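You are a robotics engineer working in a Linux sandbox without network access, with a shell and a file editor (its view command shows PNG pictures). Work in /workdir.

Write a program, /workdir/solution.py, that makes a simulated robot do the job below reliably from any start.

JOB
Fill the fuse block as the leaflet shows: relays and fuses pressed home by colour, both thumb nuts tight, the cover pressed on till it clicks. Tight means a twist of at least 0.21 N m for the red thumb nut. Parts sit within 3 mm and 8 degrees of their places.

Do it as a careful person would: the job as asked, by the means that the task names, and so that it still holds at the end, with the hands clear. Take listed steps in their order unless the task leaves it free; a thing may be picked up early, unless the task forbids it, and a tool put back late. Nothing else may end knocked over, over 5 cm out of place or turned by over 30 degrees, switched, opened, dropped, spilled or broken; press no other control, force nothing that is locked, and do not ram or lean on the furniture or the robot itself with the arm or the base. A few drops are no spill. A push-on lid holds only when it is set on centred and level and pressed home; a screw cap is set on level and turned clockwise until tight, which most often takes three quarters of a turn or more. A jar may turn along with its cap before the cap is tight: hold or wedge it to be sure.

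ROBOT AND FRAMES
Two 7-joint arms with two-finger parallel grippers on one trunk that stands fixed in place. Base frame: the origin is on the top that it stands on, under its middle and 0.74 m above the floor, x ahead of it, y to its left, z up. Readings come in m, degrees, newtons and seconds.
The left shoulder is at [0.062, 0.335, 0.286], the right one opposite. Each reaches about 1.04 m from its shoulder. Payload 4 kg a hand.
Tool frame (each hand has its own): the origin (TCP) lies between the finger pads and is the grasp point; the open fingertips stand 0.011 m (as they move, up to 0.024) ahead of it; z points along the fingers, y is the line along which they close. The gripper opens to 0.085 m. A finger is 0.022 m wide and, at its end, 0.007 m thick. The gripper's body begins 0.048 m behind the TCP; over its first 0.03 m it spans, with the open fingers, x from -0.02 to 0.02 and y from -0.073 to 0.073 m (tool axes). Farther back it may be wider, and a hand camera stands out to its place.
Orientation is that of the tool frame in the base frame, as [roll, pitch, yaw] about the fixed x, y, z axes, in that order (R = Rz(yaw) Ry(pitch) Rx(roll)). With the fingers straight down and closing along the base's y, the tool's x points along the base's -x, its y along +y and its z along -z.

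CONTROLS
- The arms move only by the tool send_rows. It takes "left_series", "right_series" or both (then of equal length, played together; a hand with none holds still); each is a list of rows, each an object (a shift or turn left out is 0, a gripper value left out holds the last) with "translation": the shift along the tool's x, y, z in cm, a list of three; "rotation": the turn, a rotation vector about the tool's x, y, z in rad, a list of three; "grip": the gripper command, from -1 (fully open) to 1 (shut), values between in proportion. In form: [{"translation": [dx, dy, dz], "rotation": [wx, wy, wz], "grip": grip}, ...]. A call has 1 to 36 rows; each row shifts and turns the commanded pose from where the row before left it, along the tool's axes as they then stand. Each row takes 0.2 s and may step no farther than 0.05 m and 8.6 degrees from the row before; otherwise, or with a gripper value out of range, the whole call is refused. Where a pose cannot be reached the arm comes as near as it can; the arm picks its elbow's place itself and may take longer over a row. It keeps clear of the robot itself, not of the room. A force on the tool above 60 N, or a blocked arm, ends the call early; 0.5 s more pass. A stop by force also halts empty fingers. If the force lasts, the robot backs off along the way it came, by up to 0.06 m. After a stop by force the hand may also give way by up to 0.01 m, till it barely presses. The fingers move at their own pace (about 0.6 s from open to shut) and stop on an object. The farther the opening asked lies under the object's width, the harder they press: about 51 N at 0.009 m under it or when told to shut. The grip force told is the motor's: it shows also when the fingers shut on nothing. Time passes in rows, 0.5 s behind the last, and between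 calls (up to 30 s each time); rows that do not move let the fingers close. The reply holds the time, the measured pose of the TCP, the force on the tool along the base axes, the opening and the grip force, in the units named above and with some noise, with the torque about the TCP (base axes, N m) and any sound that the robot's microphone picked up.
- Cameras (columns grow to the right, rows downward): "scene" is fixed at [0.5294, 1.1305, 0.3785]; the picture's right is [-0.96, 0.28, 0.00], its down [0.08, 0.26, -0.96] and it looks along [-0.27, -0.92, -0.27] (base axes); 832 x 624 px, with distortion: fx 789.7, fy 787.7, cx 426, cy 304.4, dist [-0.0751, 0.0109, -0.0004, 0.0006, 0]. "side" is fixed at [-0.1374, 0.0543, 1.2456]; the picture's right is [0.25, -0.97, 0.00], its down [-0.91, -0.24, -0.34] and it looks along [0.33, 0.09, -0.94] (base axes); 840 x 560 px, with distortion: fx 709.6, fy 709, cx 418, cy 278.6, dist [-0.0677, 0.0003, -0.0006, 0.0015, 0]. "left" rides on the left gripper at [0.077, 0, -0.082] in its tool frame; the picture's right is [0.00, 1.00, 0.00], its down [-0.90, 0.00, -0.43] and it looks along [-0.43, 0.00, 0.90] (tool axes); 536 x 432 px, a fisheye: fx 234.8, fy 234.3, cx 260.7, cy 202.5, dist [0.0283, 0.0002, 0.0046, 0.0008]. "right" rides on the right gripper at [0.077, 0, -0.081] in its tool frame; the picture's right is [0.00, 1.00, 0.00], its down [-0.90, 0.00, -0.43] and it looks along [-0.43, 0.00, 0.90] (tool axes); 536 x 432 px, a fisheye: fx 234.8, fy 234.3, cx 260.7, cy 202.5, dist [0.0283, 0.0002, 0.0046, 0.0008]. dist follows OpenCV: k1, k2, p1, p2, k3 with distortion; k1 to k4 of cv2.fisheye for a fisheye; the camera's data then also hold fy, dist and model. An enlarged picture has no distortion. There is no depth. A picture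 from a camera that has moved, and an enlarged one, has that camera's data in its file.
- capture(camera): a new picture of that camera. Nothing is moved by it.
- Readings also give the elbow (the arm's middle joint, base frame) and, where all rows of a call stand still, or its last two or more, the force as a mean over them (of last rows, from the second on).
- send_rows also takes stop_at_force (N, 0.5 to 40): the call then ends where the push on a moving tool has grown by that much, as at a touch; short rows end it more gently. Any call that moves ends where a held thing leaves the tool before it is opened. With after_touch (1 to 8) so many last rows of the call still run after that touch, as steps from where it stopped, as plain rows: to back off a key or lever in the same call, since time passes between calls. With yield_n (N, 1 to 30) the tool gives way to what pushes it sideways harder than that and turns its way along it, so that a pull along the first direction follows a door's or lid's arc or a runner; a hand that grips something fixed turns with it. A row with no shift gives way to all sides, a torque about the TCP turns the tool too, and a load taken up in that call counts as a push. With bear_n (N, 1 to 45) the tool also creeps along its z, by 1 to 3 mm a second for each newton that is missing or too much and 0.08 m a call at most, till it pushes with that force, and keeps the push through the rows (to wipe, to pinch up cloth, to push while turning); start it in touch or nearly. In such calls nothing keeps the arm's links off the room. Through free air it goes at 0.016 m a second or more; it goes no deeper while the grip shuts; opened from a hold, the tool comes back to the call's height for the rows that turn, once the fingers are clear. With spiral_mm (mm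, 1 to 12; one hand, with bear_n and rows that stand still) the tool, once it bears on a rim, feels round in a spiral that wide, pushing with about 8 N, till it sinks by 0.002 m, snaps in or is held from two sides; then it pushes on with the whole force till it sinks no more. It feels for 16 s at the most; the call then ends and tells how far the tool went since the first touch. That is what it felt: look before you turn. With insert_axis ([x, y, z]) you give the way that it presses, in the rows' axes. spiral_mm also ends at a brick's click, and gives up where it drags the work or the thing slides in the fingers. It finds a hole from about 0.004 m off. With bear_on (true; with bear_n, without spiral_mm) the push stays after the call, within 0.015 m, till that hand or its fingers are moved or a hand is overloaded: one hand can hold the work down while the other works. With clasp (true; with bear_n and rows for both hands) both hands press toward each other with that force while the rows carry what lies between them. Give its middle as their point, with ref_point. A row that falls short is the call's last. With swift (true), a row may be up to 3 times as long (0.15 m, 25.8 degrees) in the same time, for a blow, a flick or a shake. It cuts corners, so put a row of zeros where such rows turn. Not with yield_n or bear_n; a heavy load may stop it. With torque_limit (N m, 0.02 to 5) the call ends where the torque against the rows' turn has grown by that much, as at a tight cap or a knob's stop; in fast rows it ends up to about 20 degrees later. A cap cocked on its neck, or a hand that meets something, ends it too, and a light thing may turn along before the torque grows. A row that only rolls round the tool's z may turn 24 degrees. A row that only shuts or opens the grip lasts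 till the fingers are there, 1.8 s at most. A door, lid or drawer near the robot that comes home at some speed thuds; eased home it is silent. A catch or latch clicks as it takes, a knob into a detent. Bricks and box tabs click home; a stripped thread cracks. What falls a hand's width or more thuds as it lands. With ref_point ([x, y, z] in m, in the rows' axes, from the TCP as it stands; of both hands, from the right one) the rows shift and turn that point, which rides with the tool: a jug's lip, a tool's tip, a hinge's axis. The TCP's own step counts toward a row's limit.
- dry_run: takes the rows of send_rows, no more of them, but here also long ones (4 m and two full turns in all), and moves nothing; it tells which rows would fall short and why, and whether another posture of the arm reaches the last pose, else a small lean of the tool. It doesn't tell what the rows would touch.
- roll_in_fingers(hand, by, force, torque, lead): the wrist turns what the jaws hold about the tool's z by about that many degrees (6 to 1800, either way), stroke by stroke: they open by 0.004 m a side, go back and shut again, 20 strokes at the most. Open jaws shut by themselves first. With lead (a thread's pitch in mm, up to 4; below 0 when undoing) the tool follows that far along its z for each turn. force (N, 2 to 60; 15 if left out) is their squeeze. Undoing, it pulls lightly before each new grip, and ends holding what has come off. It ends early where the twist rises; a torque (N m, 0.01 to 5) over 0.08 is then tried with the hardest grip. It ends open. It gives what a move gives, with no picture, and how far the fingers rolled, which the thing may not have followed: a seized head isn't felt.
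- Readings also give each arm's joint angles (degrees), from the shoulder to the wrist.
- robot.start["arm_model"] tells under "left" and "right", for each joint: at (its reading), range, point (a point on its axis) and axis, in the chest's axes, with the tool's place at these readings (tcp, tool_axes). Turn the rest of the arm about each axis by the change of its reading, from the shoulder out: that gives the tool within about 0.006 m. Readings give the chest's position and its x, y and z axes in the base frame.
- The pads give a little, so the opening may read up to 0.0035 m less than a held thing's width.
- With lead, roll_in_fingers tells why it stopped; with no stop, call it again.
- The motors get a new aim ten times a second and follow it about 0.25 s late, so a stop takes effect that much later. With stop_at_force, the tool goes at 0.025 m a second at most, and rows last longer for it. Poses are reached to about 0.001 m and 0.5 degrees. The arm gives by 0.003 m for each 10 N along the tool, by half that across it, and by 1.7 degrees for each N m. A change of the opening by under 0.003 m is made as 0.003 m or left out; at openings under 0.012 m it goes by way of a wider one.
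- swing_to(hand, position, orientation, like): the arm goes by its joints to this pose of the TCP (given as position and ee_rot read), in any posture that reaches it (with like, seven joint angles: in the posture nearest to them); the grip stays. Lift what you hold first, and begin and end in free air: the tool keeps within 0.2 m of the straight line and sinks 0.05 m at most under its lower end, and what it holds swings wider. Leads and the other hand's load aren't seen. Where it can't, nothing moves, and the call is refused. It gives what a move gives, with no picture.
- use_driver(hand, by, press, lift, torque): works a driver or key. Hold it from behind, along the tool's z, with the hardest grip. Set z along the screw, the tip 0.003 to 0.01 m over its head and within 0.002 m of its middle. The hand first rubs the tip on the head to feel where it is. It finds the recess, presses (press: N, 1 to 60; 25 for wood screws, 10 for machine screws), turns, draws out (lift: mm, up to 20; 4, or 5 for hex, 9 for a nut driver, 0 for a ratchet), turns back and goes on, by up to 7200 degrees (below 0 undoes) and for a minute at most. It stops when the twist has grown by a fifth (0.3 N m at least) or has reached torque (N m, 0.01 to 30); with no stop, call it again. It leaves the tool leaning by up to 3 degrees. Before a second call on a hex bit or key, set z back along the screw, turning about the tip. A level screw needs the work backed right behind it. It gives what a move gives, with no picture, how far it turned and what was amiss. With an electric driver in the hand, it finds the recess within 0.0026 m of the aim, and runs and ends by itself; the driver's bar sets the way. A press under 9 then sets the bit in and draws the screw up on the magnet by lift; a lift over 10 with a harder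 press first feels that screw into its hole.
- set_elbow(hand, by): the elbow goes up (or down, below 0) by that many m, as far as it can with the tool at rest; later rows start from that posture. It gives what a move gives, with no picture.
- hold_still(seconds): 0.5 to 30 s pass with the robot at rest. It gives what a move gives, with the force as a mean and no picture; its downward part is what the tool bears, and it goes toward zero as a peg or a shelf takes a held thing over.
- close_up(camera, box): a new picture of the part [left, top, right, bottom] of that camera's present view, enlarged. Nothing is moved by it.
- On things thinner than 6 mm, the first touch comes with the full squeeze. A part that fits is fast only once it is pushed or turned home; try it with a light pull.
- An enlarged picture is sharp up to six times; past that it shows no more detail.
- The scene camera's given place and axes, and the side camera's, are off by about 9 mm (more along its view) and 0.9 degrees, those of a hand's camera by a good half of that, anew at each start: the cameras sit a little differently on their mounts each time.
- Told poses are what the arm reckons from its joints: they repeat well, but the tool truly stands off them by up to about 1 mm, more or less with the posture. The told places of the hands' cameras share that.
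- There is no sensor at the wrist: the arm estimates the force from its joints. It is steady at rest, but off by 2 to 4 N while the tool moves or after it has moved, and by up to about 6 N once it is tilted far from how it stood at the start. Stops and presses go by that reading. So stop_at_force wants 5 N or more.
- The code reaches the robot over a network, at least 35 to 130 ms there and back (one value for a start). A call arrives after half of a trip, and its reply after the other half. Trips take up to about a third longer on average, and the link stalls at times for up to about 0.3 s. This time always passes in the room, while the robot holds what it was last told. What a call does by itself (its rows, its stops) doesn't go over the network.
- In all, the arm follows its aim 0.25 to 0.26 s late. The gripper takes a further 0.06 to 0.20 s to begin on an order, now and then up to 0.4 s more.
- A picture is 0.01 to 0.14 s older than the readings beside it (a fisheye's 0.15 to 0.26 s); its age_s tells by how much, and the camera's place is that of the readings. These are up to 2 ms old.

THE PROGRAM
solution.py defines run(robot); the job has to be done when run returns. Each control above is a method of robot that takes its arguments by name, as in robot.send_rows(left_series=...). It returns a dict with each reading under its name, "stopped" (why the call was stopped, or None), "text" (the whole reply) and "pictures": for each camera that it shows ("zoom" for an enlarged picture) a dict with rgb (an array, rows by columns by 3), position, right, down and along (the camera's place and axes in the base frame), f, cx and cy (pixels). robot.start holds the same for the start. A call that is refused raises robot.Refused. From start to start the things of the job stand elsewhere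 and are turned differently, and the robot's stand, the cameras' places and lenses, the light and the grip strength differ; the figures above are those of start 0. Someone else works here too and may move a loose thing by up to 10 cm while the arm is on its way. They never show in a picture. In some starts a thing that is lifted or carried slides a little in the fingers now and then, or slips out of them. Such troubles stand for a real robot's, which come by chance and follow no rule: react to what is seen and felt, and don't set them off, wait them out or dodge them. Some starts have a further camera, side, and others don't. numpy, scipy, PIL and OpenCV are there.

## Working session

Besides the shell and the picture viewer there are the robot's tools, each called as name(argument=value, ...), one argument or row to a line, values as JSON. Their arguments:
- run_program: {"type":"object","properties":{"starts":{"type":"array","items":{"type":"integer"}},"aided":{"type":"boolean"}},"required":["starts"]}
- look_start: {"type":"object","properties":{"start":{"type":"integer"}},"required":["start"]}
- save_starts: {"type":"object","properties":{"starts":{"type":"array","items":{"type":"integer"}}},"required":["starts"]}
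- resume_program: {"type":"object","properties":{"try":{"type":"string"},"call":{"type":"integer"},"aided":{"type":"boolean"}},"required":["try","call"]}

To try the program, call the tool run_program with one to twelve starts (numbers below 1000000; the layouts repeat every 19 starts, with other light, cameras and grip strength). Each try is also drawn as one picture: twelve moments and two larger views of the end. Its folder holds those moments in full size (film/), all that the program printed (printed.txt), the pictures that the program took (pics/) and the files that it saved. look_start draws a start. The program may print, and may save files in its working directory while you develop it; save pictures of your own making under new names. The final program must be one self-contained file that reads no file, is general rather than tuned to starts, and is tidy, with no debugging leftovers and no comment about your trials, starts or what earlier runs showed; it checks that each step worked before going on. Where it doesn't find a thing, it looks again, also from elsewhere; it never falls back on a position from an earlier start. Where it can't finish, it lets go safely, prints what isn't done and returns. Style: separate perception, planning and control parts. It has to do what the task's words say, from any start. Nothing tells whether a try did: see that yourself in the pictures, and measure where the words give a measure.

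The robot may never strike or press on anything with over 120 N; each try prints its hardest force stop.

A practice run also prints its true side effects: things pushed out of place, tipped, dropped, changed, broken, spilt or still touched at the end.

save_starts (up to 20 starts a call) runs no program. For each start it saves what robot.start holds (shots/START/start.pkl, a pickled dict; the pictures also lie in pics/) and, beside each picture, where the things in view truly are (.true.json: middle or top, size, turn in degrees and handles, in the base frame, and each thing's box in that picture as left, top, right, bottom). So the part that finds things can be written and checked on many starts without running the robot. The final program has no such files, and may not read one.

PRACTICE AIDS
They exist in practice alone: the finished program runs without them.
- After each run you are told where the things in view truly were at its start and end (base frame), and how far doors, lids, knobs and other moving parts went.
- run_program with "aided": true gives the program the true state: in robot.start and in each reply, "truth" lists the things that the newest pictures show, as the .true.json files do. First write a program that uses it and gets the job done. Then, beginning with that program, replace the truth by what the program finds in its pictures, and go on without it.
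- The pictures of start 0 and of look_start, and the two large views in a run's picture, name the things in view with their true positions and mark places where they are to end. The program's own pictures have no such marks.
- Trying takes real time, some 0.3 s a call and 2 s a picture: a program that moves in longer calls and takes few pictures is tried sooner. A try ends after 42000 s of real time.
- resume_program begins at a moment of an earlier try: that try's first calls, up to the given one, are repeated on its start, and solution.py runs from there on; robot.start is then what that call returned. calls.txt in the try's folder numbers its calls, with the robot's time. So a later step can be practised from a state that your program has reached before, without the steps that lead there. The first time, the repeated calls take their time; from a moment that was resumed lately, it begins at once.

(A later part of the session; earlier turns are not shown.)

```bash
cd /workdir && cat src/44_grips.py
```

```text
# ======================================================================================
# Planning: grips, and how a part gets from where it lies to its seat
# ======================================================================================

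HOVER = 70 * MM
PAD_WIDTH = 22 * MM
RELEASE = 6 * MM                # how much wider than a fitted part the jaws open to leave it
LEAST_DEPTH = 5 * MM            # of a grip from above; the pads squeeze a part out of a shallower one
LEAST_BITE = 5                  # square mm on which each pad has to bear
SURE_PAD = np.float32([(9.5, -36), (9.5, -1.5), (-9.5, -1.5), (-9.5, -36)])    # a pad less its rim, in mm


@dataclass(eq=False)
class Grip:
    """How the jaws take a part: the tool's pose in the part's frame."""
    pose: np.ndarray
    width: float
    cost: float = 0.0
    play: float = 8 * MM

    @property
    def opening(self):
        return self.width + self.play


def grip_round(shape, tips, cost=0.0):
    """The grip with the fingertips at a pose in a shape's frame, centred on what is between the pads.

    None if the pads would hardly get hold of the body.
    """
    back = invert(tips)
    x, y, z = carry(back, shape.skeleton).T
    held = y[(np.abs(x) < PAD_WIDTH / 2) & (z < -0.3 * MM)]
    if len(held) < 6 or np.ptp(held) > 0.07:
        return None
    corners = [carry(back, np.vstack(solid.rings)) / MM for solid in shape.solids if solid.role == 'body']
    bite = min(sum(bearing_area(points * [1, side, 1], (side * held).max() / MM) for points in corners) for side in (1, -1))
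    if bite < LEAST_BITE:
        return None
    return Grip(tips @ shift(y=(held.min() + held.max()) / 2, z=-tip_reach(np.ptp(held))), np.ptp(held), cost + 40 / bite)


def bearing_area(corners, pad):
    """The area in which a pad at some y bears on a solid; all in mm, from the middle between the fingertips."""
    face = corners[np.abs(corners[:, 1] - pad) < 1.2]
    if len(face) < 3 or corners[:, 1].max() > pad + 1.2:
        return 0.0
    return cv2.intersectConvexConvex(cv2.convexHull(np.float32(face[:, ::2])), SURE_PAD)[0]


@functools.cache
def fitting_grips(kind):
    """The grips from above with which a part can be put into its seat."""
    yaws = {NUT: range(0, 360, 30), RELAY: range(0, 360, 90)}.get(kind, (0, 180))
    most = {NUT: 0, BLADE: 50, COVER: 40}.get(kind, 30)
    shares = [share for share in (1, 0.8, 0.55) if share * kind.hold_depth > LEAST_DEPTH]
    grips = []
    for yaw, lean, share in itertools.product(yaws, range(-most, most + 1, 10), shares):
        depth, slope = share * kind.hold_depth, np.radians(abs(lean))
        corner = np.sign(lean) * min(PAD_WIDTH / 2, depth / 2 / max(np.tan(slope), 0.01))
        tips = (downward([0, 0, kind.shape.high[2] - depth], yaw) @ shift(x=-corner)
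                @ turn('y', lean) @ shift(x=np.sign(lean) * PAD_WIDTH / 2))
        grips.append(grip_round(kind.shape, tips, abs(lean) / 3 + 16 * (1 - share) ** 2))
    return [grip for grip in grips if grip]


def lifting_grips(part):
    """The grips with which a part can be lifted from the way it lies."""
    shape, grips = part.kind.shape, []
    corners = carry(part.pose, shape.body_corners) - part.middle
    if part.kind is not NUT:
        closings = [axis for axis in part.pose[:3, :3].T if abs(axis[2]) < 0.6]
    elif abs(part.pose[2, 2]) > 0.95:
        closings = [turn('z', heading)[:3, 0] for heading in range(0, 180, 30)]
    else:
        closings = [unit(np.cross(UP, part.pose[:3, 2]))]
    height = np.ptp(corners[:, 2])
    levels = (0.4 * MM, 1.2 * MM) if height < 10 * MM else (0.15 * height, 0.6 * height)
    for closing, level, side, lean in itertools.product(closings, levels, (1, -1), (0, 15, -15, 30, -30, 45, -45)):
        across = side * unit(closing * [1, 1, abs(closing[2]) > 0.09])
        down = unit(across[2] * across - UP)
        lowest_line = frame(part.middle, np.c_[np.cross(across, down), across, down]) @ shift(z=(corners @ down).max() - level)
        for offset in np.sign(lean) * np.array([4, 0, -4, -8, -12]) if lean else (0, 6, -6, 12.1, -12.1):
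            tips = lowest_line @ shift(x=offset * MM) @ turn('y', lean) @ shift(x=np.sign(lean) * PAD_WIDTH / 2)
            grips.append(grip_round(shape, invert(part.pose) @ tips, abs(lean) / 6))
    return [replace(grip, cost=grip.cost + extra, play=play * MM) for grip in grips if grip for play, extra in ((8, 0), (4, 5))]


def dragging_grips(part):
    """The poses in which the shut fingers are just over a part, to press on it and drag it along."""
    top, grips = frame([*part.middle[:2], carry(part.pose, part.kind.shape.corners)[:, 2].max() + 0.5 * MM]), []
    for yaw, (lean, offset) in itertools.product(range(0, 360, 30), ((0, 0), (0, 7), (0, -7), (20, 0), (-20, 0), (40, 0), (-40, 0))):
        tips = top @ downward((0, 0, 0), yaw, lean) @ shift(x=offset * MM + np.sign(lean) * PAD_WIDTH / 2)
        grips.append(Grip(invert(part.pose) @ backed(tips, tip_reach(0)), 0.0, abs(lean) / 6 + abs(offset) / 4, 0.0))
    return grips


def grips_for(purpose, part):
    return fitting_grips(part.kind) if purpose == 'fit' else dragging_grips(part) if purpose == 'drag' else lifting_grips(part)


def leaves_room(giving, taking):
    """Whether the other hand can take a part with its grip while one hand holds it; the fingertips may just touch."""
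    return taking.pose[:3, 2] @ giving.pose[:3, 2] < 0.4 and all(
        room([(hand_shape(first), giving.pose)], [(hand_shape(second), backed(taking.pose, 1.7 * MM))], MM) > 0.7 * MM
        for first, second in ((giving.width, taking.width), (giving.width, taking.opening), (giving.opening, taking.width)))


def upward(pose):
    """The steepest way up for a tool that does not lead along the line on which its jaws close."""
    return unit(UP - pose[2, 1] * pose[:3, 1])


def above(pose, height):
    return frame(height * upward(pose)) @ pose


def backed(pose, distance):
    return pose @ shift(z=-distance)


def cheapest(options, rest_of_cost, limit=np.inf):
    """An option of nearly the least total cost, and that cost; the rest is only worked out where it matters.

    options: pairs of a first cost and an option.
    """
    best = None
    for cost, option in sorted(options, key=lambda pair: pair[0]):
        if cost >= limit - 1.5 * (best is not None):
            break
        total = cost + rest_of_cost(option)
        if total < limit:
            best, limit = option, total
    return best, limit if best is not None else np.inf


@dataclass
class Pick:
    """An arm goes for a part, to 'fit' it, 'pass' it to the other hand, or 'move' or 'drag' it to a better place."""
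    arm: 'Arm'
    part: Part
    grip: Grip
    purpose: str

    @property
    def pose(self):
        return self.part.pose @ self.grip.pose

    @property
    def way_out(self):
        """The direction in which the hand comes back; a part in a slot has to come straight up."""
        return upward(self.pose) if self.purpose == 'fit' else -self.pose[:3, 2]

    def drawn_back(self, distance):
        return frame(distance * self.way_out) @ self.pose


class Planner:
    """Chooses arms and grips. Costs are in the units of a posture's strain."""
    DETOURS = {'fit': 0.0, 'pass': 9.0, 'move': 30.0, 'drag': 38.0}

    def __init__(self, arms, scene):
        self.arms, self.scene = arms, scene
        self.tried = []     # tool poses that have had their turn
        self.chance = np.random.default_rng(0)

    def posture_cost(self, arm, pose, start):
        """The cost of the postures for a short straight way to a pose."""
        first = stance(arm, start)
        last = first and stance(arm, pose)
        if not last or np.abs(first.joints - last.joints).max() > 40:
            return np.inf
        gaps = [gap_between(pose, other) for other in self.tried if np.abs(other - pose)[:3, 3].max() < 8 * MM]
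        apart = arms_apart(arm, first.joints, arm.partner, arm.partner.home.joints)
        return (max(first.strain, last.strain) + first.travel / 90 + 400 * max(0.0, 0.135 - apart)
                + 5 * sum(angle < 8 for _, angle in gaps))

    @staticmethod
    def crowding(grip, drawn_back, bodies, held=()):
        """The cost of the tight places on the open hand's way to a grip."""
        way = [(hand_shape(grip.opening), drawn_back(gap * MM)) for gap in (0, 3, 15, 32, 50, 70)]
        shut = [(hand_shape(grip.width), drawn_back(0))]
        if min(lowest(shut + way), room(shut + way[:1], bodies, MM)) < 0 or room(way[:1], held, MM) < 0.3 * MM:
            return np.inf
        least = room(way[1:], bodies, 3 * MM)
        from_robot = room(way[-1:], [body for body in bodies if body[0] in (ARM_BASE, TRUNK)], 12 * MM)
        return 2 * (3 - least / MM) + 12 - from_robot / MM if least > 0.4 * MM else np.inf

    def seating(self, arm, seat, grip):
        """The pose in the block's frame in which an arm with that grip seats a part, and its cost."""
        def tool(pose):
            return self.scene.block @ pose @ grip.pose

        def first_cost(pose):
            cost = self.posture_cost(arm, tool(pose), above(tool(pose), HOVER))
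            return cost + abs(stance(arm, tool(pose)).joints[6]) / 40 if seat.kind is NUT and cost < np.inf else cost

        poses = [seat.pose @ turn('z', twin) for twin in seat.kind.twins]
        bodies = self.scene.bodies(loose=False) if seat.kind is COVER else self.scene.bodies()
        return cheapest([(first_cost(pose), pose) for pose in poses], lambda pose: self.crowding(
            Grip(grip.pose, grip.width, play=RELEASE), functools.partial(above, tool(pose)), bodies))

    def fitting_ways(self, seat):
        """For each arm, the grips with which it can fill a seat, and how much more than the best each costs."""
        grips = fitting_grips(seat.kind)
        if seat.kind is NUT:
            costs = {arm: self.seating(arm, seat, grips[0])[1] for arm in self.arms}
            ways = {arm: [(grip.cost + costs[arm], grip) for grip in grips] for arm in self.arms}
        else:
            ways = {arm: [(grip.cost + self.seating(arm, seat, grip)[1], grip) for grip in grips] for arm in self.arms}
        least = min(cost for arm in ways for cost, _ in ways[arm])
        return {arm: sorted(((cost - least, grip) for cost, grip in ways[arm] if cost < np.inf), key=lambda way: way[0])
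                for arm in ways}

    def pick_for(self, seat):
        """The best way to go for one of the loose parts that belong in a seat, or None."""
        parts, ways = self.scene.loose_for(seat), self.fitting_ways(seat)
        if not any(ways.values()):
            raise Setback('neither hand can get at the seat')
        best, limit = self.useful_pick(parts, ways)
        for purpose, rest_of_cost in (('move', self.pick_cost), ('drag', self.drag_cost)):
            options = [(self.DETOURS[purpose] + grip.cost, Pick(arm, part, grip, purpose)) for part in parts
                       if limit > self.DETOURS[purpose] for grip in grips_for(purpose, part) for arm in self.arms]
            pick, cost = cheapest(options, rest_of_cost, limit)
            best, limit = pick or best, min(cost, limit)
        self.tried += [best.pose] if best else []
        return best

    def adjusted(self, pick, pose):
        """A pick fitted anew to its part, as near as can be to a tool pose; None if it is no longer free."""
        picks = [replace(pick, grip=grip) for grip in grips_for(pick.purpose, pick.part) if grip.play == pick.grip.play]
        nearest = min(picks, key=lambda other: np.dot(gap_between(other.pose, pose), (1 / MM, 1)), default=None)
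        return nearest if nearest and self.pick_cost(nearest) < np.inf else None

    def pick_cost(self, pick):
        cost = self.posture_cost(pick.arm, pick.pose, pick.drawn_back(HOVER))
        if cost == np.inf:
            return cost
        cost += 40 * max(0.0, 0.7 - pick.part.quality)
        return cost + self.crowding(pick.grip, pick.drawn_back, self.scene.bodies(without=pick.part), [pick.part.body])

    def drag_cost(self, pick):
        cost = self.pick_cost(pick)
        return cost if cost == np.inf else cost + self.drag_way(pick)[1]

    def drag_way(self, pick):
        """The level shift that best drags a part into the open, and its cost."""
        bodies, bench = self.scene.bodies(without=pick.part), self.scene.bench
        space = bench.clearances(bodies, bench_edge=True)
        hand, shape = hand_shape(0), pick.part.kind.shape
        tightest = min(room([(shape, shift(z=2 * MM) @ pick.part.pose)], bodies), MM) - 0.3 * MM

        def way_cost(way):
            moves = [frame(way * share) for share in np.linspace(0, 1, int(np.linalg.norm(way) / (8 * MM)))[1:]]
            free = (room([(shape, move @ shift(z=2 * MM) @ pick.part.pose) for move in moves], bodies) > tightest
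                    and room([(hand, move @ pick.pose) for move in moves], bodies) > MM)
            return self.posture_cost(pick.arm, frame(way) @ pick.pose, pick.pose) / 4 if free else np.inf

        ways = [length * turn('z', heading)[:3, 0] for length in (0.03, 0.05, 0.08, 0.11) for heading in range(0, 360, 30)]
        clearances = pick_pixels(space, bench.cells(pick.part.middle + ways)[:, ::-1])
        return cheapest([(200 * max(0.06 - clear, 0) + 30 * np.linalg.norm(way), way)
                         for way, clear in zip(ways, clearances) if clear > shape.radius], way_cost)

    def useful_pick(self, parts, ways):
        """The best pick after which the part can be fitted, straight away or by the other hand."""
        options = [(cost, Pick(arm, part, grip, 'fit')) for part in parts if part.pose[2, 2] > 0.8
                   for arm in self.arms for cost, grip in ways[arm]]
        best, limit = cheapest(options, self.pick_cost)
        options = [(self.DETOURS['pass'] + grip.cost + ways[arm.partner][0][0], Pick(arm, part, grip, 'pass'))
                   for part in parts if limit > self.DETOURS['pass'] and part.pose[2, 2] <= 0.8
                   for grip in lifting_grips(part) for arm in self.arms if ways[arm.partner] and grip.cost < 11]
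        passing, cost = cheapest(options, lambda pick: self.passing_cost(pick, ways[pick.arm.partner]), limit)
        return (passing, cost) if passing else (best, limit)

    def passing_cost(self, pick, ways):
        upright = [grip for grip in fitting_grips(pick.part.kind) if grip.pose[2, 2] < -0.999]
        shallowest = max(grip.pose[2, 3] for grip in upright)
        if not any(leaves_room(pick.grip, grip) for grip in upright if grip.pose[2, 3] > shallowest - 0.1 * MM):
            return np.inf
        cost = self.pick_cost(pick)
        taking = (dear for dear, grip in ways if cost < np.inf and leaves_room(pick.grip, grip))
        return cost + next(taking, np.inf) - ways[0][0]

    def meeting(self, giver, giving, ways):
        """The pose in which a hand best holds a part out, and the other hand's grip on it."""
        options = []
        for cost, grip in itertools.islice((way for way in ways if leaves_room(giving, way[1])), 4):
            inward = unit(grip.pose[:3, 2] - giving.pose[:3, 2]) * giver.outward
            total = giving.pose[:3, 2] + grip.pose[:3, 2]
            down = unit(total) if np.linalg.norm(total) > 0.3 else unit(np.cross(inward, giving.pose[:3, 1]))
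            axes = np.array([np.cross(inward, -down), inward, -down])
            for x, z, roll in itertools.product((0.34, 0.42), (0.13, 0.19), range(0, 360, 30) if np.linalg.norm(total) < 0.3 else (0, 25, -25)):
                part = shift(x, 0, z) @ turn('y', roll) @ frame(axes=axes)
                options.append((cost + 30 * (z - 0.13) + (abs(roll) == 25), (part, grip)))
        best, _ = cheapest(options, lambda option: self.meeting_cost(giver, giving, *option))
        if best is None:
            raise Setback('the hands find no way to meet')
        return best

    def taking(self, giver, ways, planned):
        """The grip near a planned tool pose with which the other hand takes over what a hand holds out, or None."""
        giving, part = giver.load_grip, giver.load_in_place.pose
        turns = [(cost, gap_between(part @ grip.pose, planned)[1], grip) for cost, grip in ways]
        options = [(cost + angle / 5, grip) for cost, angle, grip in turns if angle < 25]
        return cheapest(options, lambda grip: 0.0 if leaves_room(giving, grip) else np.inf)[0]

    def meeting_cost(self, giver, giving, part, taking):
        hands = [(giver, giving), (giver.partner, taking)]
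        cost = sum(self.posture_cost(arm, part @ grip.pose, backed(part @ grip.pose, HOVER)) for arm, grip in hands)
        bodies = [(hand_shape(grip.opening), backed(part @ grip.pose, gap)) for _, grip in hands for gap in (0, HOVER)]
        return cost if cost < np.inf and min(lowest(bodies), room(bodies, self.scene.bodies())) > 25 * MM else np.inf

    def showing(self, arm):
        """Tool poses at which an arm shows the part in its hand to the other one, and that one looks at it."""
        tips = arm.load_grip.pose @ shift(z=tip_reach(arm.load_width))
        looks = [(0.0, Grip(backed(tips @ turn('x', side) @ turn('z', roll), 0.06), 0.02))
                 for side in (90, -90) for roll in (0, 180)]
        part, look = self.meeting(arm, arm.load_grip, looks)
        return part @ arm.load_grip.pose, part @ look.pose

    def resting_place(self, arm, seat):
        """Where an arm can lay its part on the bare bench, if possible so that it can go on to its seat."""
        load, grip, shape = arm.load, arm.load_grip, arm.load.kind.shape
        options, bodies = [], self.scene.bodies()
        spots = self.scene.free_spots(min(shape.radius, 0.07))[:40]
        for rest, twin, heading in itertools.product(load.kind.rests, load.kind.twins, range(0, 360, 30)):
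            pose = turn('z', heading) @ rest @ turn('z', twin) @ frame(-shape.middle)
            lean = 1 + (pose @ grip.pose)[2, 2]
            if lean < 0.4:
                low = lowest([(shape, pose), (hand_shape(grip.width), pose @ grip.pose)])
                options += [(number / 4 + 10 * np.linalg.norm(spot - arm.pose[:2, 3]) + 10 * lean + self.chance.uniform(0, 4),
                             Part(load.kind, load.colour, shift(*spot, 0.7 * MM - low) @ pose, 1.0))
                            for number, spot in enumerate(spots)]
        places = (Pick(arm, part, grip, 'move') for _, part in sorted(options, key=lambda pair: pair[0]))
        places = (place for place in places if self.pick_cost(place) < 8 and room([place.part.body], bodies) > 10 * MM)
        places, ways = list(itertools.islice(places, 8)), self.fitting_ways(seat)
        if not places:
            raise Setback(f'there is no place to set the {load} down')
        return next((place for place in places if self.useful_pick([place.part], ways)[1] < 24), places[0])
```

```bash
cd /workdir && cat src/38_parts.py src/39_scene.py
```

```text
# ======================================================================================
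# Perception: the small parts
# ======================================================================================

# For each colour: its range of hues and its least saturation.
HUES = {'red': (-15, 13, 0.3), 'orange': (13, 33, 0.4), 'beige': (33, 45, 0.18), 'yellow': (45, 66, 0.33),
        'green': (108, 149, 0.36), 'teal': (149, 180, 0.33), 'blue': (200, 245, 0.25)}
NEUTRAL = ('black', 'grey')


class Palette:
    """Where a close view shows each colour."""

    def __init__(self, view):
        per_mm = view.scale(view.on_level(view.size / 2, 0.02)) * MM
        self.view, self.per_mm = view, per_mm
        self.image = cv2.GaussianBlur(view.colours, (0, 0), max(0.8, 0.35 * per_mm))
        hue, saturation, self.value = np.moveaxis(cv2.cvtColor(self.image, cv2.COLOR_RGB2HSV), -1, 0)
        bench = self.value[greenness(self.image) > 0.06]
        self.bench_value = (np.median(bench) if len(bench) > 0.1 * self.value.size
                            else np.percentile(self.value, 75) / 1.7)
        self.masks = {name: ((hue - low) % 360 < high - low) & (saturation > least) & (self.value > 55)
                      for name, (low, high, least) in HUES.items()}
        self.masks['beige'] &= self.value > 0.95 * self.bench_value
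        for name, mask in self.masks.items():
            solid = cv2.morphologyEx(np.uint8(mask), cv2.MORPH_OPEN, round_kernel(0.3 * per_mm))
            self.masks[name] = cv2.morphologyEx(solid, cv2.MORPH_CLOSE, round_kernel(1.5 * per_mm)) > 0
        self.masks.update(dict.fromkeys(NEUTRAL, saturation * self.value < 0.1 * self.value + 5))
        self.plain = cv2.morphologyEx(self.image, cv2.MORPH_OPEN, round_kernel(2.6 * per_mm))    # without lettering

    def blob_centre(self, colour, taken):
        """The middle of the thickest spot of a colour, or None."""
        mask = np.uint8(self.masks[colour] & ~taken)
        depth = cv2.distanceTransform(mask, cv2.DIST_L2, 3)
        if depth.max() < 1.7 * self.per_mm:
            return None
        peak = np.unravel_index(depth.argmax(), depth.shape)
        labels = cv2.connectedComponents(np.uint8(depth > 0.8 * self.per_mm))[1]
        pixels, centre = np.argwhere(labels == labels[peak]), np.array(peak)
        for _ in range(3):
            centre = pixels[np.linalg.norm(pixels - centre, axis=1) < 19 * self.per_mm].mean(0)
        return centre[::-1], labels == labels[peak]

    def plain_faces(self, taken):
        """The middles of colourless, even patches of about a relay's size."""
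        plain = cv2.GaussianBlur(np.log(self.plain + 30), (0, 0), 0.5 * self.per_mm)
        steps = cv2.morphologyEx(plain, cv2.MORPH_GRADIENT, round_kernel(0.7 * self.per_mm)).max(2)
        depth = cv2.distanceTransform(np.uint8((steps < 0.07) & self.masks['grey'] & ~taken), cv2.DIST_L2, 5)
        peaks = (depth == cv2.dilate(depth, round_kernel(9 * self.per_mm))) & (np.abs(depth / self.per_mm - 12) < 5.5)
        return cv2.connectedComponentsWithStats(cv2.dilate(np.uint8(peaks), round_kernel(3 * self.per_mm)))[3][1:]

    def silhouette(self, part):
        """A window round a part's body, and the masks of its inside and its surroundings there."""
        mask = np.uint8(self.view.cover(solids_of([part.body], 'body')))
        left, top, width, height = cv2.boundingRect(mask)
        margin = int(4 * self.per_mm)
        window = np.s_[max(top - margin, 0):top + height + margin, max(left - margin, 0):left + width + margin]
        inward, outward = (cv2.distanceTransform(m, cv2.DIST_L2, 3) / self.per_mm for m in (mask[window], 1 - mask[window]))
        return window, inward > 0.9, (outward > 1.2) & (outward < 3)

    def colour_of(self, part):
        """Which of its kind's colours a part has, lettering and sheen aside; or None."""
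        window, inside, _ = self.silhouette(part)
        pixels = self.image[window][inside]
        chroma = np.ptp(pixels, axis=1)
        hue, saturation, _ = cv2.cvtColor(pixels[chroma >= np.median(chroma)].mean(0)[None, None], cv2.COLOR_RGB2HSV)[0, 0]
        if saturation < 0.17:
            return NEUTRAL[int(self.lightness(part) > 0.8)] if part.kind is RELAY else None
        misses = {name: abs((hue - (low + high) / 2 + 180) % 360 - 180) - (high - low) / 2
                  for name, (low, high, _) in HUES.items() if name in part.kind.colours}
        return min(misses, key=misses.get) if min(misses.values()) < 8 else None

    def fill(self, part, ignored):
        """The share of a part's outline that has its colour, less that of the ground around it."""
        window, inside, around = self.silhouette(part)
        inside, plain = inside & ~ignored[window], self.plain[window]
        if not inside.any():
            return 0.0
        fitting = alike = self.masks[part.colour][window] & ~ignored[window]
        if part.colour in NEUTRAL:
            tone = np.percentile(plain[inside], 65, 0)
            fitting = fitting & (plain.max(2) < 1.25 * tone.max() + 10)
            alike = fitting & (np.abs(plain - tone).max(2) < 0.04 * tone.max() + 2)
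        return fitting[inside].mean() - alike[around].mean()

    def lightness(self, part):
        window, inside, _ = self.silhouette(part)
        return np.percentile(self.value[window][inside], 35) / self.bench_value


def stripe_turned(part, view):
    """A relay's pose, turned about its axis so that its stripe is where the view shows it; or None."""
    length, width, offset = RELAY_STRIPE
    spots = np.array([(x, offset + y, 25) for x in np.linspace(-0.45, 0.45, 15) * length
                      for y in (-0.2 * width, 0.2 * width)]) * MM
    if unit(view.eye - part.middle) @ part.pose[:3, 2] < 0.35:
        return None
    poses = [part.pose @ turn('z', angle) for angle in (0, 90, 180, 270)]
    whiteness = [np.percentile(pick_pixels(view.rgb, view.project(carry(pose, spots))).min(1), 25) for pose in poses]
    second, first = np.argsort(whiteness)[-2:]
    return poses[first] if whiteness[first] > whiteness[second] + 12 else None


class PartFinder:
    """Finds the parts that one close view shows, apart from those that are known already."""
    RESTING = (4, 4, 0.7, 2.5, 2.5, 10)     # how far a guess may be off, in mm and degrees
    PROPPED = (5, 5, 6, 20, 20, 15)
    STANDING = (1.5, 1.5, 0.7, 2, 2, 3)

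    def __init__(self, view, scene, known, kinds=LOOSE_KINDS):
        self.view, self.scene, self.kinds = view, scene, kinds
        self.palette = Palette(view)
        self.blockers = [(BLOCK, scene.block), (TRAY, scene.tray), *(part.body for part in known)]
        self.covers = [part for part in known if part.kind is COVER]
        small = [part.body for part in known if part.kind is not COVER]
        self.taken = (view.cover(solids_of(small + view.hands + [(STUDS, scene.block)]), 1.2 * self.palette.per_mm)
                      | view.cover(solids_of(scene.fixtures), -6 * self.palette.per_mm))

    def search(self, thorough=False):
        found = [part for kind, place in TRAY_PLACES if (part := self.standing_at(kind, self.scene.tray @ place))]
        for colour in HUES:
            tried = np.zeros_like(self.taken)
            for _ in range(8):
                spot = self.palette.blob_centre(colour, self.taken | tried)
                if spot is None:
                    break
                part = self.explain(spot[0], colour, 0.5)
                if part:
                    found.append(part)
                else:
                    tried |= cv2.dilate(np.uint8(spot[1]), round_kernel(self.palette.per_mm)) > 0
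        dull = [(TRUNK, UPRIGHT), *(part.body for part in self.covers)] + [(BLOCK, self.scene.block)] * (not thorough)
        tray = self.view.cover(solids_of([(TRAY, self.scene.tray)]))
        pale = tray & (self.palette.plain.max(2) > 0.87 * np.median(self.palette.value[tray])) if tray.any() else tray
        for pixel in self.palette.plain_faces(self.taken | pale | self.view.cover(solids_of(dull))):
            part = None if self.taken[int(pixel[1]), int(pixel[0])] else self.explain(pixel, 'grey', 1.0)
            if part:
                found.append(part)
        return found

    def standing_at(self, kind, pose):
        """The part that stands in one of the tray's places, or None."""
        pixels = self.view.project(carry(pose, kind.shape.body_corners))
        if kind not in self.kinds or not self.view.holds(pixels, 4).all():
            return None
        pose = fit_pose(kind.shape, pose, [self.view], self.STANDING, self.blockers, reaches=(2, 1.5, 1, 0.6))
        match = agreement(kind.shape, pose, [self.view], self.blockers)
        part = Part(kind, None, pose, match.quality, [self.view])
        window, inside, _ = self.palette.silhouette(part)
        if match.quality < 0.5 or match.in_sight < 0.5 or self.taken[window][inside].mean() > 0.5:
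            return None
        part.colour = self.palette.colour_of(part)
        return self.accept(part) if part.colour and (kind is not RELAY or stripe_turned(part, self.view) is not None) else None

    def ground(self, pixel, above):
        """The height of what a thing lies on, if a point that far above it is seen at the pixel."""
        tops = [(COVER.shape.solids[1], cover.pose) for cover in self.covers]
        for solid, pose in (*tops, (BLOCK.solids[0], self.scene.block), (TRAY.solids[0], self.scene.tray)):
            top = solid.rings[1]
            x, y, _ = carry(invert(pose), self.view.on_level(pixel, top[0, 2] + above))
            if top[0, 0] < x < top[2, 0] and top[0, 1] < y < top[2, 1]:
                return top[0, 2]
        return 0.0

    def guesses(self, pixel, colour, share):
        """Each way to lie of each kind of that colour, slid onto the picture's edges."""
        for kind in self.kinds:
            for attitude in kind.attitudes if colour in kind.colours else ():
                heights = carry(attitude, kind.shape.body_corners)[:, 2]
                above = heights.min() + share * np.ptp(heights)
                ground = self.ground(pixel, above)
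                x, y, _ = self.view.on_level(pixel, ground + above)
                sunk = [(TRAY, self.scene.tray)] if lowest([(kind.shape, attitude)]) < -MM else []
                if not sunk or abs(ground - TRAY_TOP) < MM:
                    pose, gain = slide_onto_edges(kind.shape, shift(x, y, ground) @ attitude, self.view, 5 * MM, sunk)
                    yield gain, Part(kind, colour, pose)

    def explain(self, pixel, colour, share):
        """The part that best explains a spot which lies at that share of its height, or None."""
        guesses = [part for gain, part in sorted(self.guesses(pixel, colour, share), key=lambda g: -g[0]) if gain > 0]
        guesses = [part for part in guesses[:40] if self.palette.fill(part, self.taken) > 0.35]
        groups = {}
        for part in guesses:
            groups.setdefault((part.kind, round(part.pose[2, 2])), []).append(part)
        shortlist = [part for (_, up), group in groups.items() for part in group[:1 if up else 3]]
        results = [self.judge(part, self.RESTING) for part in shortlist]
        if results and max(results, key=lambda r: r[0])[1].quality < 0.72:
            results += [self.judge(part, self.PROPPED, 0.85) for part in shortlist]
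        results = [(score, part) for score, part in results if score > 0]
        return self.accept(max(results, key=lambda r: r[0])[1]) if results else None

    def accept(self, part):
        if part.colour in NEUTRAL:
            part.colour = NEUTRAL[int(self.palette.lightness(part) > 0.8)]
        if part.kind is RELAY and part.pose[2, 2] > 0.7:
            part.pose = first_of(stripe_turned(part, self.view), part.pose)
        self.taken |= self.view.cover(solids_of([part.body]), 1.2 * self.palette.per_mm)
        self.blockers.append(part.body)
        return part

    def judge(self, guess, spread, trust=1.0):
        shape, views = guess.kind.shape, [self.view]
        pose = fit_pose(shape, guess.pose, views, spread, self.blockers, reaches=(2, 1.5, 1, 0.6))
        match = agreement(shape, pose, views, self.blockers)
        part = Part(guess.kind, guess.colour, pose, match.quality, views)
        fill = self.palette.fill(part, self.taken)
        whole = self.view.holds(self.view.project(carry(pose, shape.body_corners))).all()
        like_block = part.colour in NEUTRAL and room([part.body], self.blockers[:1]) < 10 * MM
        sound = (whole and match.quality > 0.58 + 0.12 * like_block and match.in_sight > 0.5 and fill > 0.6
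                 and room([part.body], self.blockers[2:]) > -2 * MM and not sunk_into(shape, pose, self.scene.block))
        if pose[2, 2] < -0.7 and part.kind is not NUT or abs(pose[2, 0]) > 0.7 and part.kind in (MAXI, BLADE):
            trust *= 0.6    # it would hardly come to rest like that
        return trust * match.gain * fill * sound, part


def first_of(*poses):
    return next(pose for pose in poses if pose is not None)


def settled(part, eye, within=4):
    """A part's pose, levelled by up to some degrees and moved along the line of sight onto the top
    that it rests on; None if there is no such top."""
    pose, shape = part.pose, part.kind.shape
    axis = np.abs(pose[2, :3]).argmax()
    level = Rotation.align_vectors([UP], [pose[:3, axis] * np.sign(pose[2, axis])])[0]
    if level.magnitude() < np.radians(within):
        pose = frame(part.middle) @ frame(axes=level.as_matrix()) @ frame(-part.middle) @ pose
    low, body_low = (carry(pose, corners)[:, 2].min() for corners in (shape.corners, shape.body_corners))
    gaps = [low, low - TRAY_TOP, *(body_low - place[2, 3] for kind, place in TRAY_PLACES if kind is part.kind)]
    gap, sight = min(gaps, key=abs), eye - part.middle
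    if abs(gap) > 3 * MM:
        return None
    return frame(-gap * sight / sight[2]) @ pose


def refit(part, view, scene, closely=False):
    """Match a loose part with a new view. Tells whether it is still there; None if the view can't tell."""
    shape, blockers = part.kind.shape, scene.bodies(without=part)
    if Outline(shape, part.pose, view, [*blockers, *view.hands]).in_sight < 0.6:
        return None

    def fitted(start):
        pose = fit_pose(shape, start, [view], (2, 2, 0.3, 2.5, 2.5, 6), blockers)
        resting = settled(replace(part, pose=pose), view.eye)
        if resting is None:
            return fit_pose(shape, pose, [*part.views[-2:], view], PartFinder.PROPPED, blockers)
        return fit_pose(shape, resting, [view], (1, 1, 0.1, 0.6, 0.6, 3), blockers, reaches=(1, 0.7, 0.5))

    starts = [part.pose]
    if closely:
        away, level = unit((part.middle - view.eye) * [1, 1, 0]), first_of(settled(part, view.eye, 25), part.pose)
        starts += [frame(away * nudge * MM) @ level for nudge in (0, 2.5, -2.5)]
    pose, quality = best_of(shape, [fitted(start) for start in starts], [view], blockers)
    if quality < 0.55 or sunk_into(shape, pose, scene.block):
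        return False
    part.pose, part.quality, part.views = pose, quality, [*part.views[-2:], view]
    return True


def sunk_into(shape, pose, block):
    """Whether a part's body would lie inside the bench or the block."""
    corners = carry(pose, shape.body_corners)
    return min(corners[:, 2].min(), BLOCK.distances(carry(invert(block), corners)).min()) < -3 * MM


def fit_held(part, tool, views):
    """The pose of a part between the pads of a hand at a pose, as some views show it, and its quality.

    One view cannot tell how far the part has slid along the line of sight.
    """
    shape, axes, doubt = part.kind.shape, tool[:3, :3], 1 if len(views) == 1 else 3
    sight = unit((part.middle - views[0].eye) @ axes * [1, 0, 1])
    across = np.cross(sight, [0, 1, 0])
    pivot = frame(part.middle, axes)
    for nudges, angles in (((0, 2, -2), (0,)), ((0, 3, -3, 6, -6), (0, 15, -15))):
        starts = [pivot @ frame((a * across + b * sight) * MM) @ turn('y', angle) @ invert(pivot) @ part.pose
                  for a, b, angle in itertools.product(nudges, nudges[:1 if len(views) == 1 else 3], angles)]
        poses = [fit_pose(shape, start, views, (doubt, 0.7, doubt, 1, 4 * doubt, 1), axes=axes) for start in starts]
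        pose, quality = best_of(shape, poses, views)
        if quality > 0.7:
            break
    return pose, quality


def between_pads(part):
    """A held part's pose in the tool's frame, squared up and centred as the shut jaws force it."""
    axes = part.pose[:3, :3]
    if part.kind is NUT:
        facing = np.array([0.0, 1.0, 0.0]) - axes[1, 2] * axes[:, 2]
    else:
        index = np.abs(axes[1]).argmax()
        facing = axes[:, index] * np.sign(axes[1, index])
    square = Rotation.align_vectors([[0, 1, 0]], [facing])[0].as_matrix()
    middle = carry(part.pose, np.mean(part.kind.shape.bounds, 0))
    return frame(middle * [1, 0, 1], square) @ frame(-middle) @ part.pose
# ======================================================================================
# Perception: what is known to be where
# ======================================================================================

@dataclass
class Scene:
    fixtures: list                                  # the robot's own feet, the leaflet and clutter
    block: np.ndarray = None
    tray: np.ndarray = None
    loose: list = field(default_factory=list)       # the cover too
    fitted: dict = field(default_factory=dict)      # parts by their seats
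    bench: Overhead = None

    def bodies(self, without=None, loose=True):
        large = [(shape, pose) for shape, pose in ((BLOCK, self.block), (TRAY, self.tray)) if pose is not None]
        parts = [*self.fitted.values(), *(self.loose if loose else ())]
        return self.fixtures + large + [part.body for part in parts if part is not without]

    def loose_for(self, seat):
        return [part for part in self.loose if part.kind is seat.kind and part.colour == seat.colour]

    def lacking(self):
        """The kinds and colours of which fewer parts are known than the empty seats need."""
        needed = Counter((seat.kind, seat.colour) for seat in SEATS if seat not in self.fitted)
        return needed - Counter((part.kind, part.colour) for part in self.loose)

    def free_spots(self, radius):
        """Places on the bare bench with room around a thing of that radius, the most central first."""
        space = self.bench.clearances(self.bodies(), bench_edge=True)
        cells = np.argwhere(space[::12, ::12] > radius + 25 * MM) * 12
        spots = self.bench.place(cells)
        return spots[np.argsort(np.linalg.norm(spots - [0.3, 0], axis=1) - np.minimum(space[tuple(cells.T)], radius + 0.05))]
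```

```bash
cd /workdir && cat src/70_survey.py src/80_job.py
```

```text
# ======================================================================================
# Control: moving about and looking
# ======================================================================================

class Mover:
    """Takes the arms to their stances, and the idle one out of the way."""

    def __init__(self, arms, scene):
        self.arms, self.router = arms, Router(scene)

    def go(self, goal, alone=True):
        """Swing to a stance; the other arm makes way where it has to, unless it has to stay."""
        if goal is None:
            raise Setback('a pose is out of reach')
        if goal.travel < 0.5 or self.travel(goal, 5 if alone else 40):
            return
        for making_way in ([goal.arm.partner], [goal.arm, goal.arm.partner]) if alone else ():
            for arm in making_way:
                self.park(arm)
            if self.travel(goal, 40):
                return
        raise Setback(f'the {goal.arm.side} arm finds no free way')

    def travel(self, goal, detours):
        """Tells whether the arm got to its goal, by one of the first so many ways."""
        for refusals in range(1 + detours // 15):
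            route = next(itertools.islice(self.router.routes(goal, detours), refusals, None), None)
            if route is None:
                break
            with contextlib.suppress(Refusal):
                for leg in route:
                    goal.arm.swing(leg)
                return True
        return False

    def park(self, arm):
        if arm.home.travel > 10:
            self.travel(arm.home, 40)

    def look(self, target, distance, width, arms=None, cost=None):
        """A close view of the target by one of the arms whose hands are empty."""
        arms = arms or [arm for arm in self.arms if not arm.load]
        for option in itertools.islice(self.router.viewpoints(arms, target, distance, cost), 4):
            try:
                self.go(option)
            except Setback:
                continue
            option.arm.settle()
            return option.arm.close_view(target, width)
        raise Setback(f'no camera gets a view of {np.round(target, 2)}')


class Surveyor:
    """Keeps the scene up to date by looking."""
    TILE = 0.19
    UNSEEN = (Shape([box(900, 2200, 0, 230, 600)], 50), UPRIGHT)    # all that may stand on the bench

    def __init__(self, arms, scene, mover):
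        self.arms, self.scene, self.mover = arms, scene, mover
        self.feet = list(scene.fixtures)
        self.distances = itertools.cycle((0.35, 0.42, 0.3))

    def begin(self):
        """Find the block, how each camera sits on its hand, and then all else."""
        scene = self.scene
        scene.fixtures, scene.loose = [*self.feet, self.UNSEEN], []
        views = self.overview()
        for block, _ in spot_block(views):
            scene.fixtures, scene.block, scene.tray = list(self.feet), block, None
            scene.tray = spot_tray(views, scene.bodies())[0][0]
            scene.fixtures.append((LEAFLET, spot_leaflet(views, scene.bodies())[0][0]))
            scene.fixtures += [(WALL, spot_wall(scene.bench)), *spot_clutter(views, scene.bodies())]
            if self.calibrate():
                self.find_tray(views)
                self.find_cover(views)
                small_parts_known = lambda: all(kind is COVER for kind, _ in scene.lacking())
                return self.search(between(scene.tray, scene.block, 0.25)[:3, 3], small_parts_known)
        raise Setback('the fuse block is not to be seen')

    def overview(self):
        """Wide views of the whole bench, each time from a little elsewhere."""
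        views, ahead = [], next(self.distances)
        for arm in self.arms[::-1]:
            own = []
            for side in (0.6, 0.36, 0.12):
                self.mover.go(stance(arm, downward([ahead, side * arm.outward, 0.42], 0)))
                arm.settle()
                own.append(arm.wide_view())
            arm.gains = white_balance(own)
            for view in own:
                view.gains = arm.gains
            views += own
        self.scene.bench = Overhead(views, 0.0)
        return views

    def calibrate(self):
        """Learn from the block's slots just where it is and how the cameras sit; tells whether they were there."""
        cameras = list(itertools.takewhile(bool, map(self.sight_slots, self.arms)))
        poses = len(cameras) == len(self.arms) and calibrate(cameras, self.scene.block)
        if poses:
            for arm, (mount, block) in zip(self.arms, poses):
                arm.mount, arm.block = mount, block
            self.scene.block = between(*(arm.block for arm in self.arms), 0.5)
        return bool(poses)

    def sight_slots(self, arm):
        """Four views of the block from different sides, with their slots; None if these are not there."""
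        sightings, tools = [], []
        for along in itertools.cycle((-0.06, 0.035)):
            target = carry(self.scene.block, [along, -0.045, SLOT_LEVEL])
            view = self.mover.look(target, 0.21, 0.25, [arm], unlike(tools))
            slots, pixels = match_slots(view, self.scene.block, 30 * MM, 7)
            tools.append(view.tool)
            if len(slots) >= 12:
                sightings.append((view, slots, pixels))
            if len(sightings) == 4:
                return sightings
            if len(tools) - len(sightings) > 2:
                return None

    def locate(self, shape, pose, width):
        """A large thing's pose from a close look at where it seems to be, and that view; or no pose."""
        view = self.mover.look(carry(pose, shape.middle), 0.3, width)
        pose = fit_pose(shape, pose, [view], (10, 10, 0.3, 0.2, 0.2, 5), reaches=(10, 6, 3, 2, 1))
        return pose if agreement(shape, pose, [view]).quality > 0.55 else None, view

    def find_tray(self, views):
        self.scene.tray, last = None, self.scene.tray
        candidates = spot_tray(views, self.scene.bodies(loose=False))
        for self.scene.tray, _ in candidates:
            pose, view = self.locate(TRAY, self.scene.tray, 0.33)
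            if pose is not None:
                self.scene.tray = pose
                return self.take_in(view)
        self.scene.tray = candidates[0][0]

    def find_cover(self, views):
        self.scene.loose = [part for part in self.scene.loose if part.kind is not COVER]
        for guess, _ in spot_cover(views, self.scene.bodies(loose=False)):
            pose, view = self.locate(COVER.shape, guess, 0.36)
            if pose is not None:
                return self.scene.loose.append(Part(COVER, 'black', pose, 1.0, [view]))

    def check_tray(self):
        """Look whether the tray still stands where it did; if not, find it and its parts anew."""
        last = self.scene.tray
        pose, _ = self.locate(TRAY, last, 0.33)
        if pose is None or gap_between(pose, last)[0] > 4 * MM:
            self.scene.loose = [part for part in self.scene.loose if room([part.body], [(TRAY, last)]) > 2 * MM]
            self.find_tray(self.overview())

    def find(self, seat, near):
        """Tells whether a part for the seat is known, if need be after looking for one."""
        if not self.scene.loose_for(seat):
            self.check_tray()
            if seat.kind is COVER:
                self.find_cover(self.overview())
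            else:
                self.search(near, lambda: self.scene.loose_for(seat))
        return bool(self.scene.loose_for(seat))

    def look_again(self, part):
        """Check on a loose part from another side than it was last seen from."""
        cost = unlike([view.tool for view in part.views])
        self.take_in(self.mover.look(part.middle, 0.2, max(0.15, 3 * part.kind.shape.radius), cost=cost), part)

    def take_in(self, view, wanted=None, thorough=False):
        """Drop the parts that a close view shows to be gone, and add the new ones in it."""
        scene = self.scene
        scene.loose = [part for part in scene.loose if refit(part, view, scene, part is wanted) is not False]
        if wanted in scene.loose and wanted.kind is not COVER and Palette(view).colour_of(wanted) not in (None, wanted.colour):
            scene.loose.remove(wanted)
        scene.loose += PartFinder(view, scene, [*scene.loose, *scene.fitted.values()]).search(thorough)

    def search(self, centre, enough):
        """Look the bench over, outwards from a point and in ever wider rounds, until enough is found."""
        looked = []
        for radius, offset in itertools.product((0.42, 0.8), (0, 0.5)):
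            grid = centre[:2] + self.TILE * (np.argwhere(np.ones((9, 9))) - 4 + offset)
            tiles = [tile for tile in np.maximum(grid[grid[:, 0] > -0.07], [0.08, -np.inf])
                     if np.linalg.norm(tile - centre[:2]) < radius and self.scene.bench.near(tile) and tuple(tile) not in looked]
            last = centre[:2]
            while tiles and not enough():
                last = tiles.pop(np.argmin([np.linalg.norm(tile - last) + np.linalg.norm(tile - centre[:2]) for tile in tiles]))
                looked.append(tuple(last))
                with contextlib.suppress(Setback):
                    self.take_in(self.mover.look(np.r_[last, 0.01], 0.35, 0.26), thorough=offset > 0)


def unlike(tools):
    """A cost for views with the hand turned as it was before."""
    return lambda pose, sight: sum(12 * max(0, 1 - gap_between(pose, tool)[1] / 80) for tool in tools)
# ======================================================================================
# The job
# ======================================================================================

class Job:
    """Fills the seats in the leaflet's order, trying each again after a setback."""
    ATTEMPTS = 6

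    def __init__(self, robot):
        self.link = Link(robot)
        self.arms = left, right = Arm(self.link, 'left'), Arm(self.link, 'right')
        left.partner, right.partner = right, left
        self.scene = Scene([(TRUNK, UPRIGHT), *((ARM_BASE, shift(*arm.chain.shoulder[:2])) for arm in self.arms)])
        self.mover, self.planner = Mover(self.arms, self.scene), Planner(self.arms, self.scene)
        self.surveyor = Surveyor(self.arms, self.scene, self.mover)
        self.handler = Handler(self.scene, self.planner, self.mover, self.surveyor)
        self.fitter = Fitter(self.scene, self.planner, self.mover, self.handler)

    def do(self):
        if self.persist('survey', self.surveyor.begin):
            for _, step in itertools.groupby(SEATS, key=lambda seat: seat.kind):
                for seat in filter(self.is_due, list(step) * 2):
                    self.persist(str(seat), functools.partial(self.fill, seat))
                    self.persist(str(seat), functools.partial(self.empty_hands, seat))
        self.persist('hands', self.clear_hands)
        undone = [str(seat) for seat in SEATS if seat not in self.scene.fitted]
        print('Not done: ' + ', '.join(undone) if undone else 'The fuse block is filled and covered.')

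    def is_due(self, seat):
        return seat not in self.scene.fitted and all(other in self.scene.fitted for other in beneath(seat))

    def persist(self, label, step):
        """Tells whether a step worked out in one of its attempts."""
        for _ in range(self.ATTEMPTS):
            try:
                step()
                return True
            except Setback as setback:
                print(f'{label}: {setback}')
        return False

    def fill(self, seat):
        trouble_spot = self.link.busy.pose[:3, 3]
        self.empty_hands(seat)
        if self.surveyor.find(seat, trouble_spot):
            self.fitter.fit(self.handler.fetch(seat), seat)
        else:
            print(f'{seat}: no such part is to be seen')

    def empty_hands(self, seat):
        for arm in self.arms:
            if arm.holding:
                self.handler.set_down(arm, seat)
            arm.load = None

    def clear_hands(self):
        for arm in self.arms:
            self.mover.go(arm.home)


def beneath(seat):
    """The seats that have to be filled before a seat can be."""
    return [other for other in SEATS[:SEATS.index(seat)] if seat.kind is COVER or seat.kind is NUT and other.kind is MAIN]


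def run(robot):
    Job(robot).do()
```

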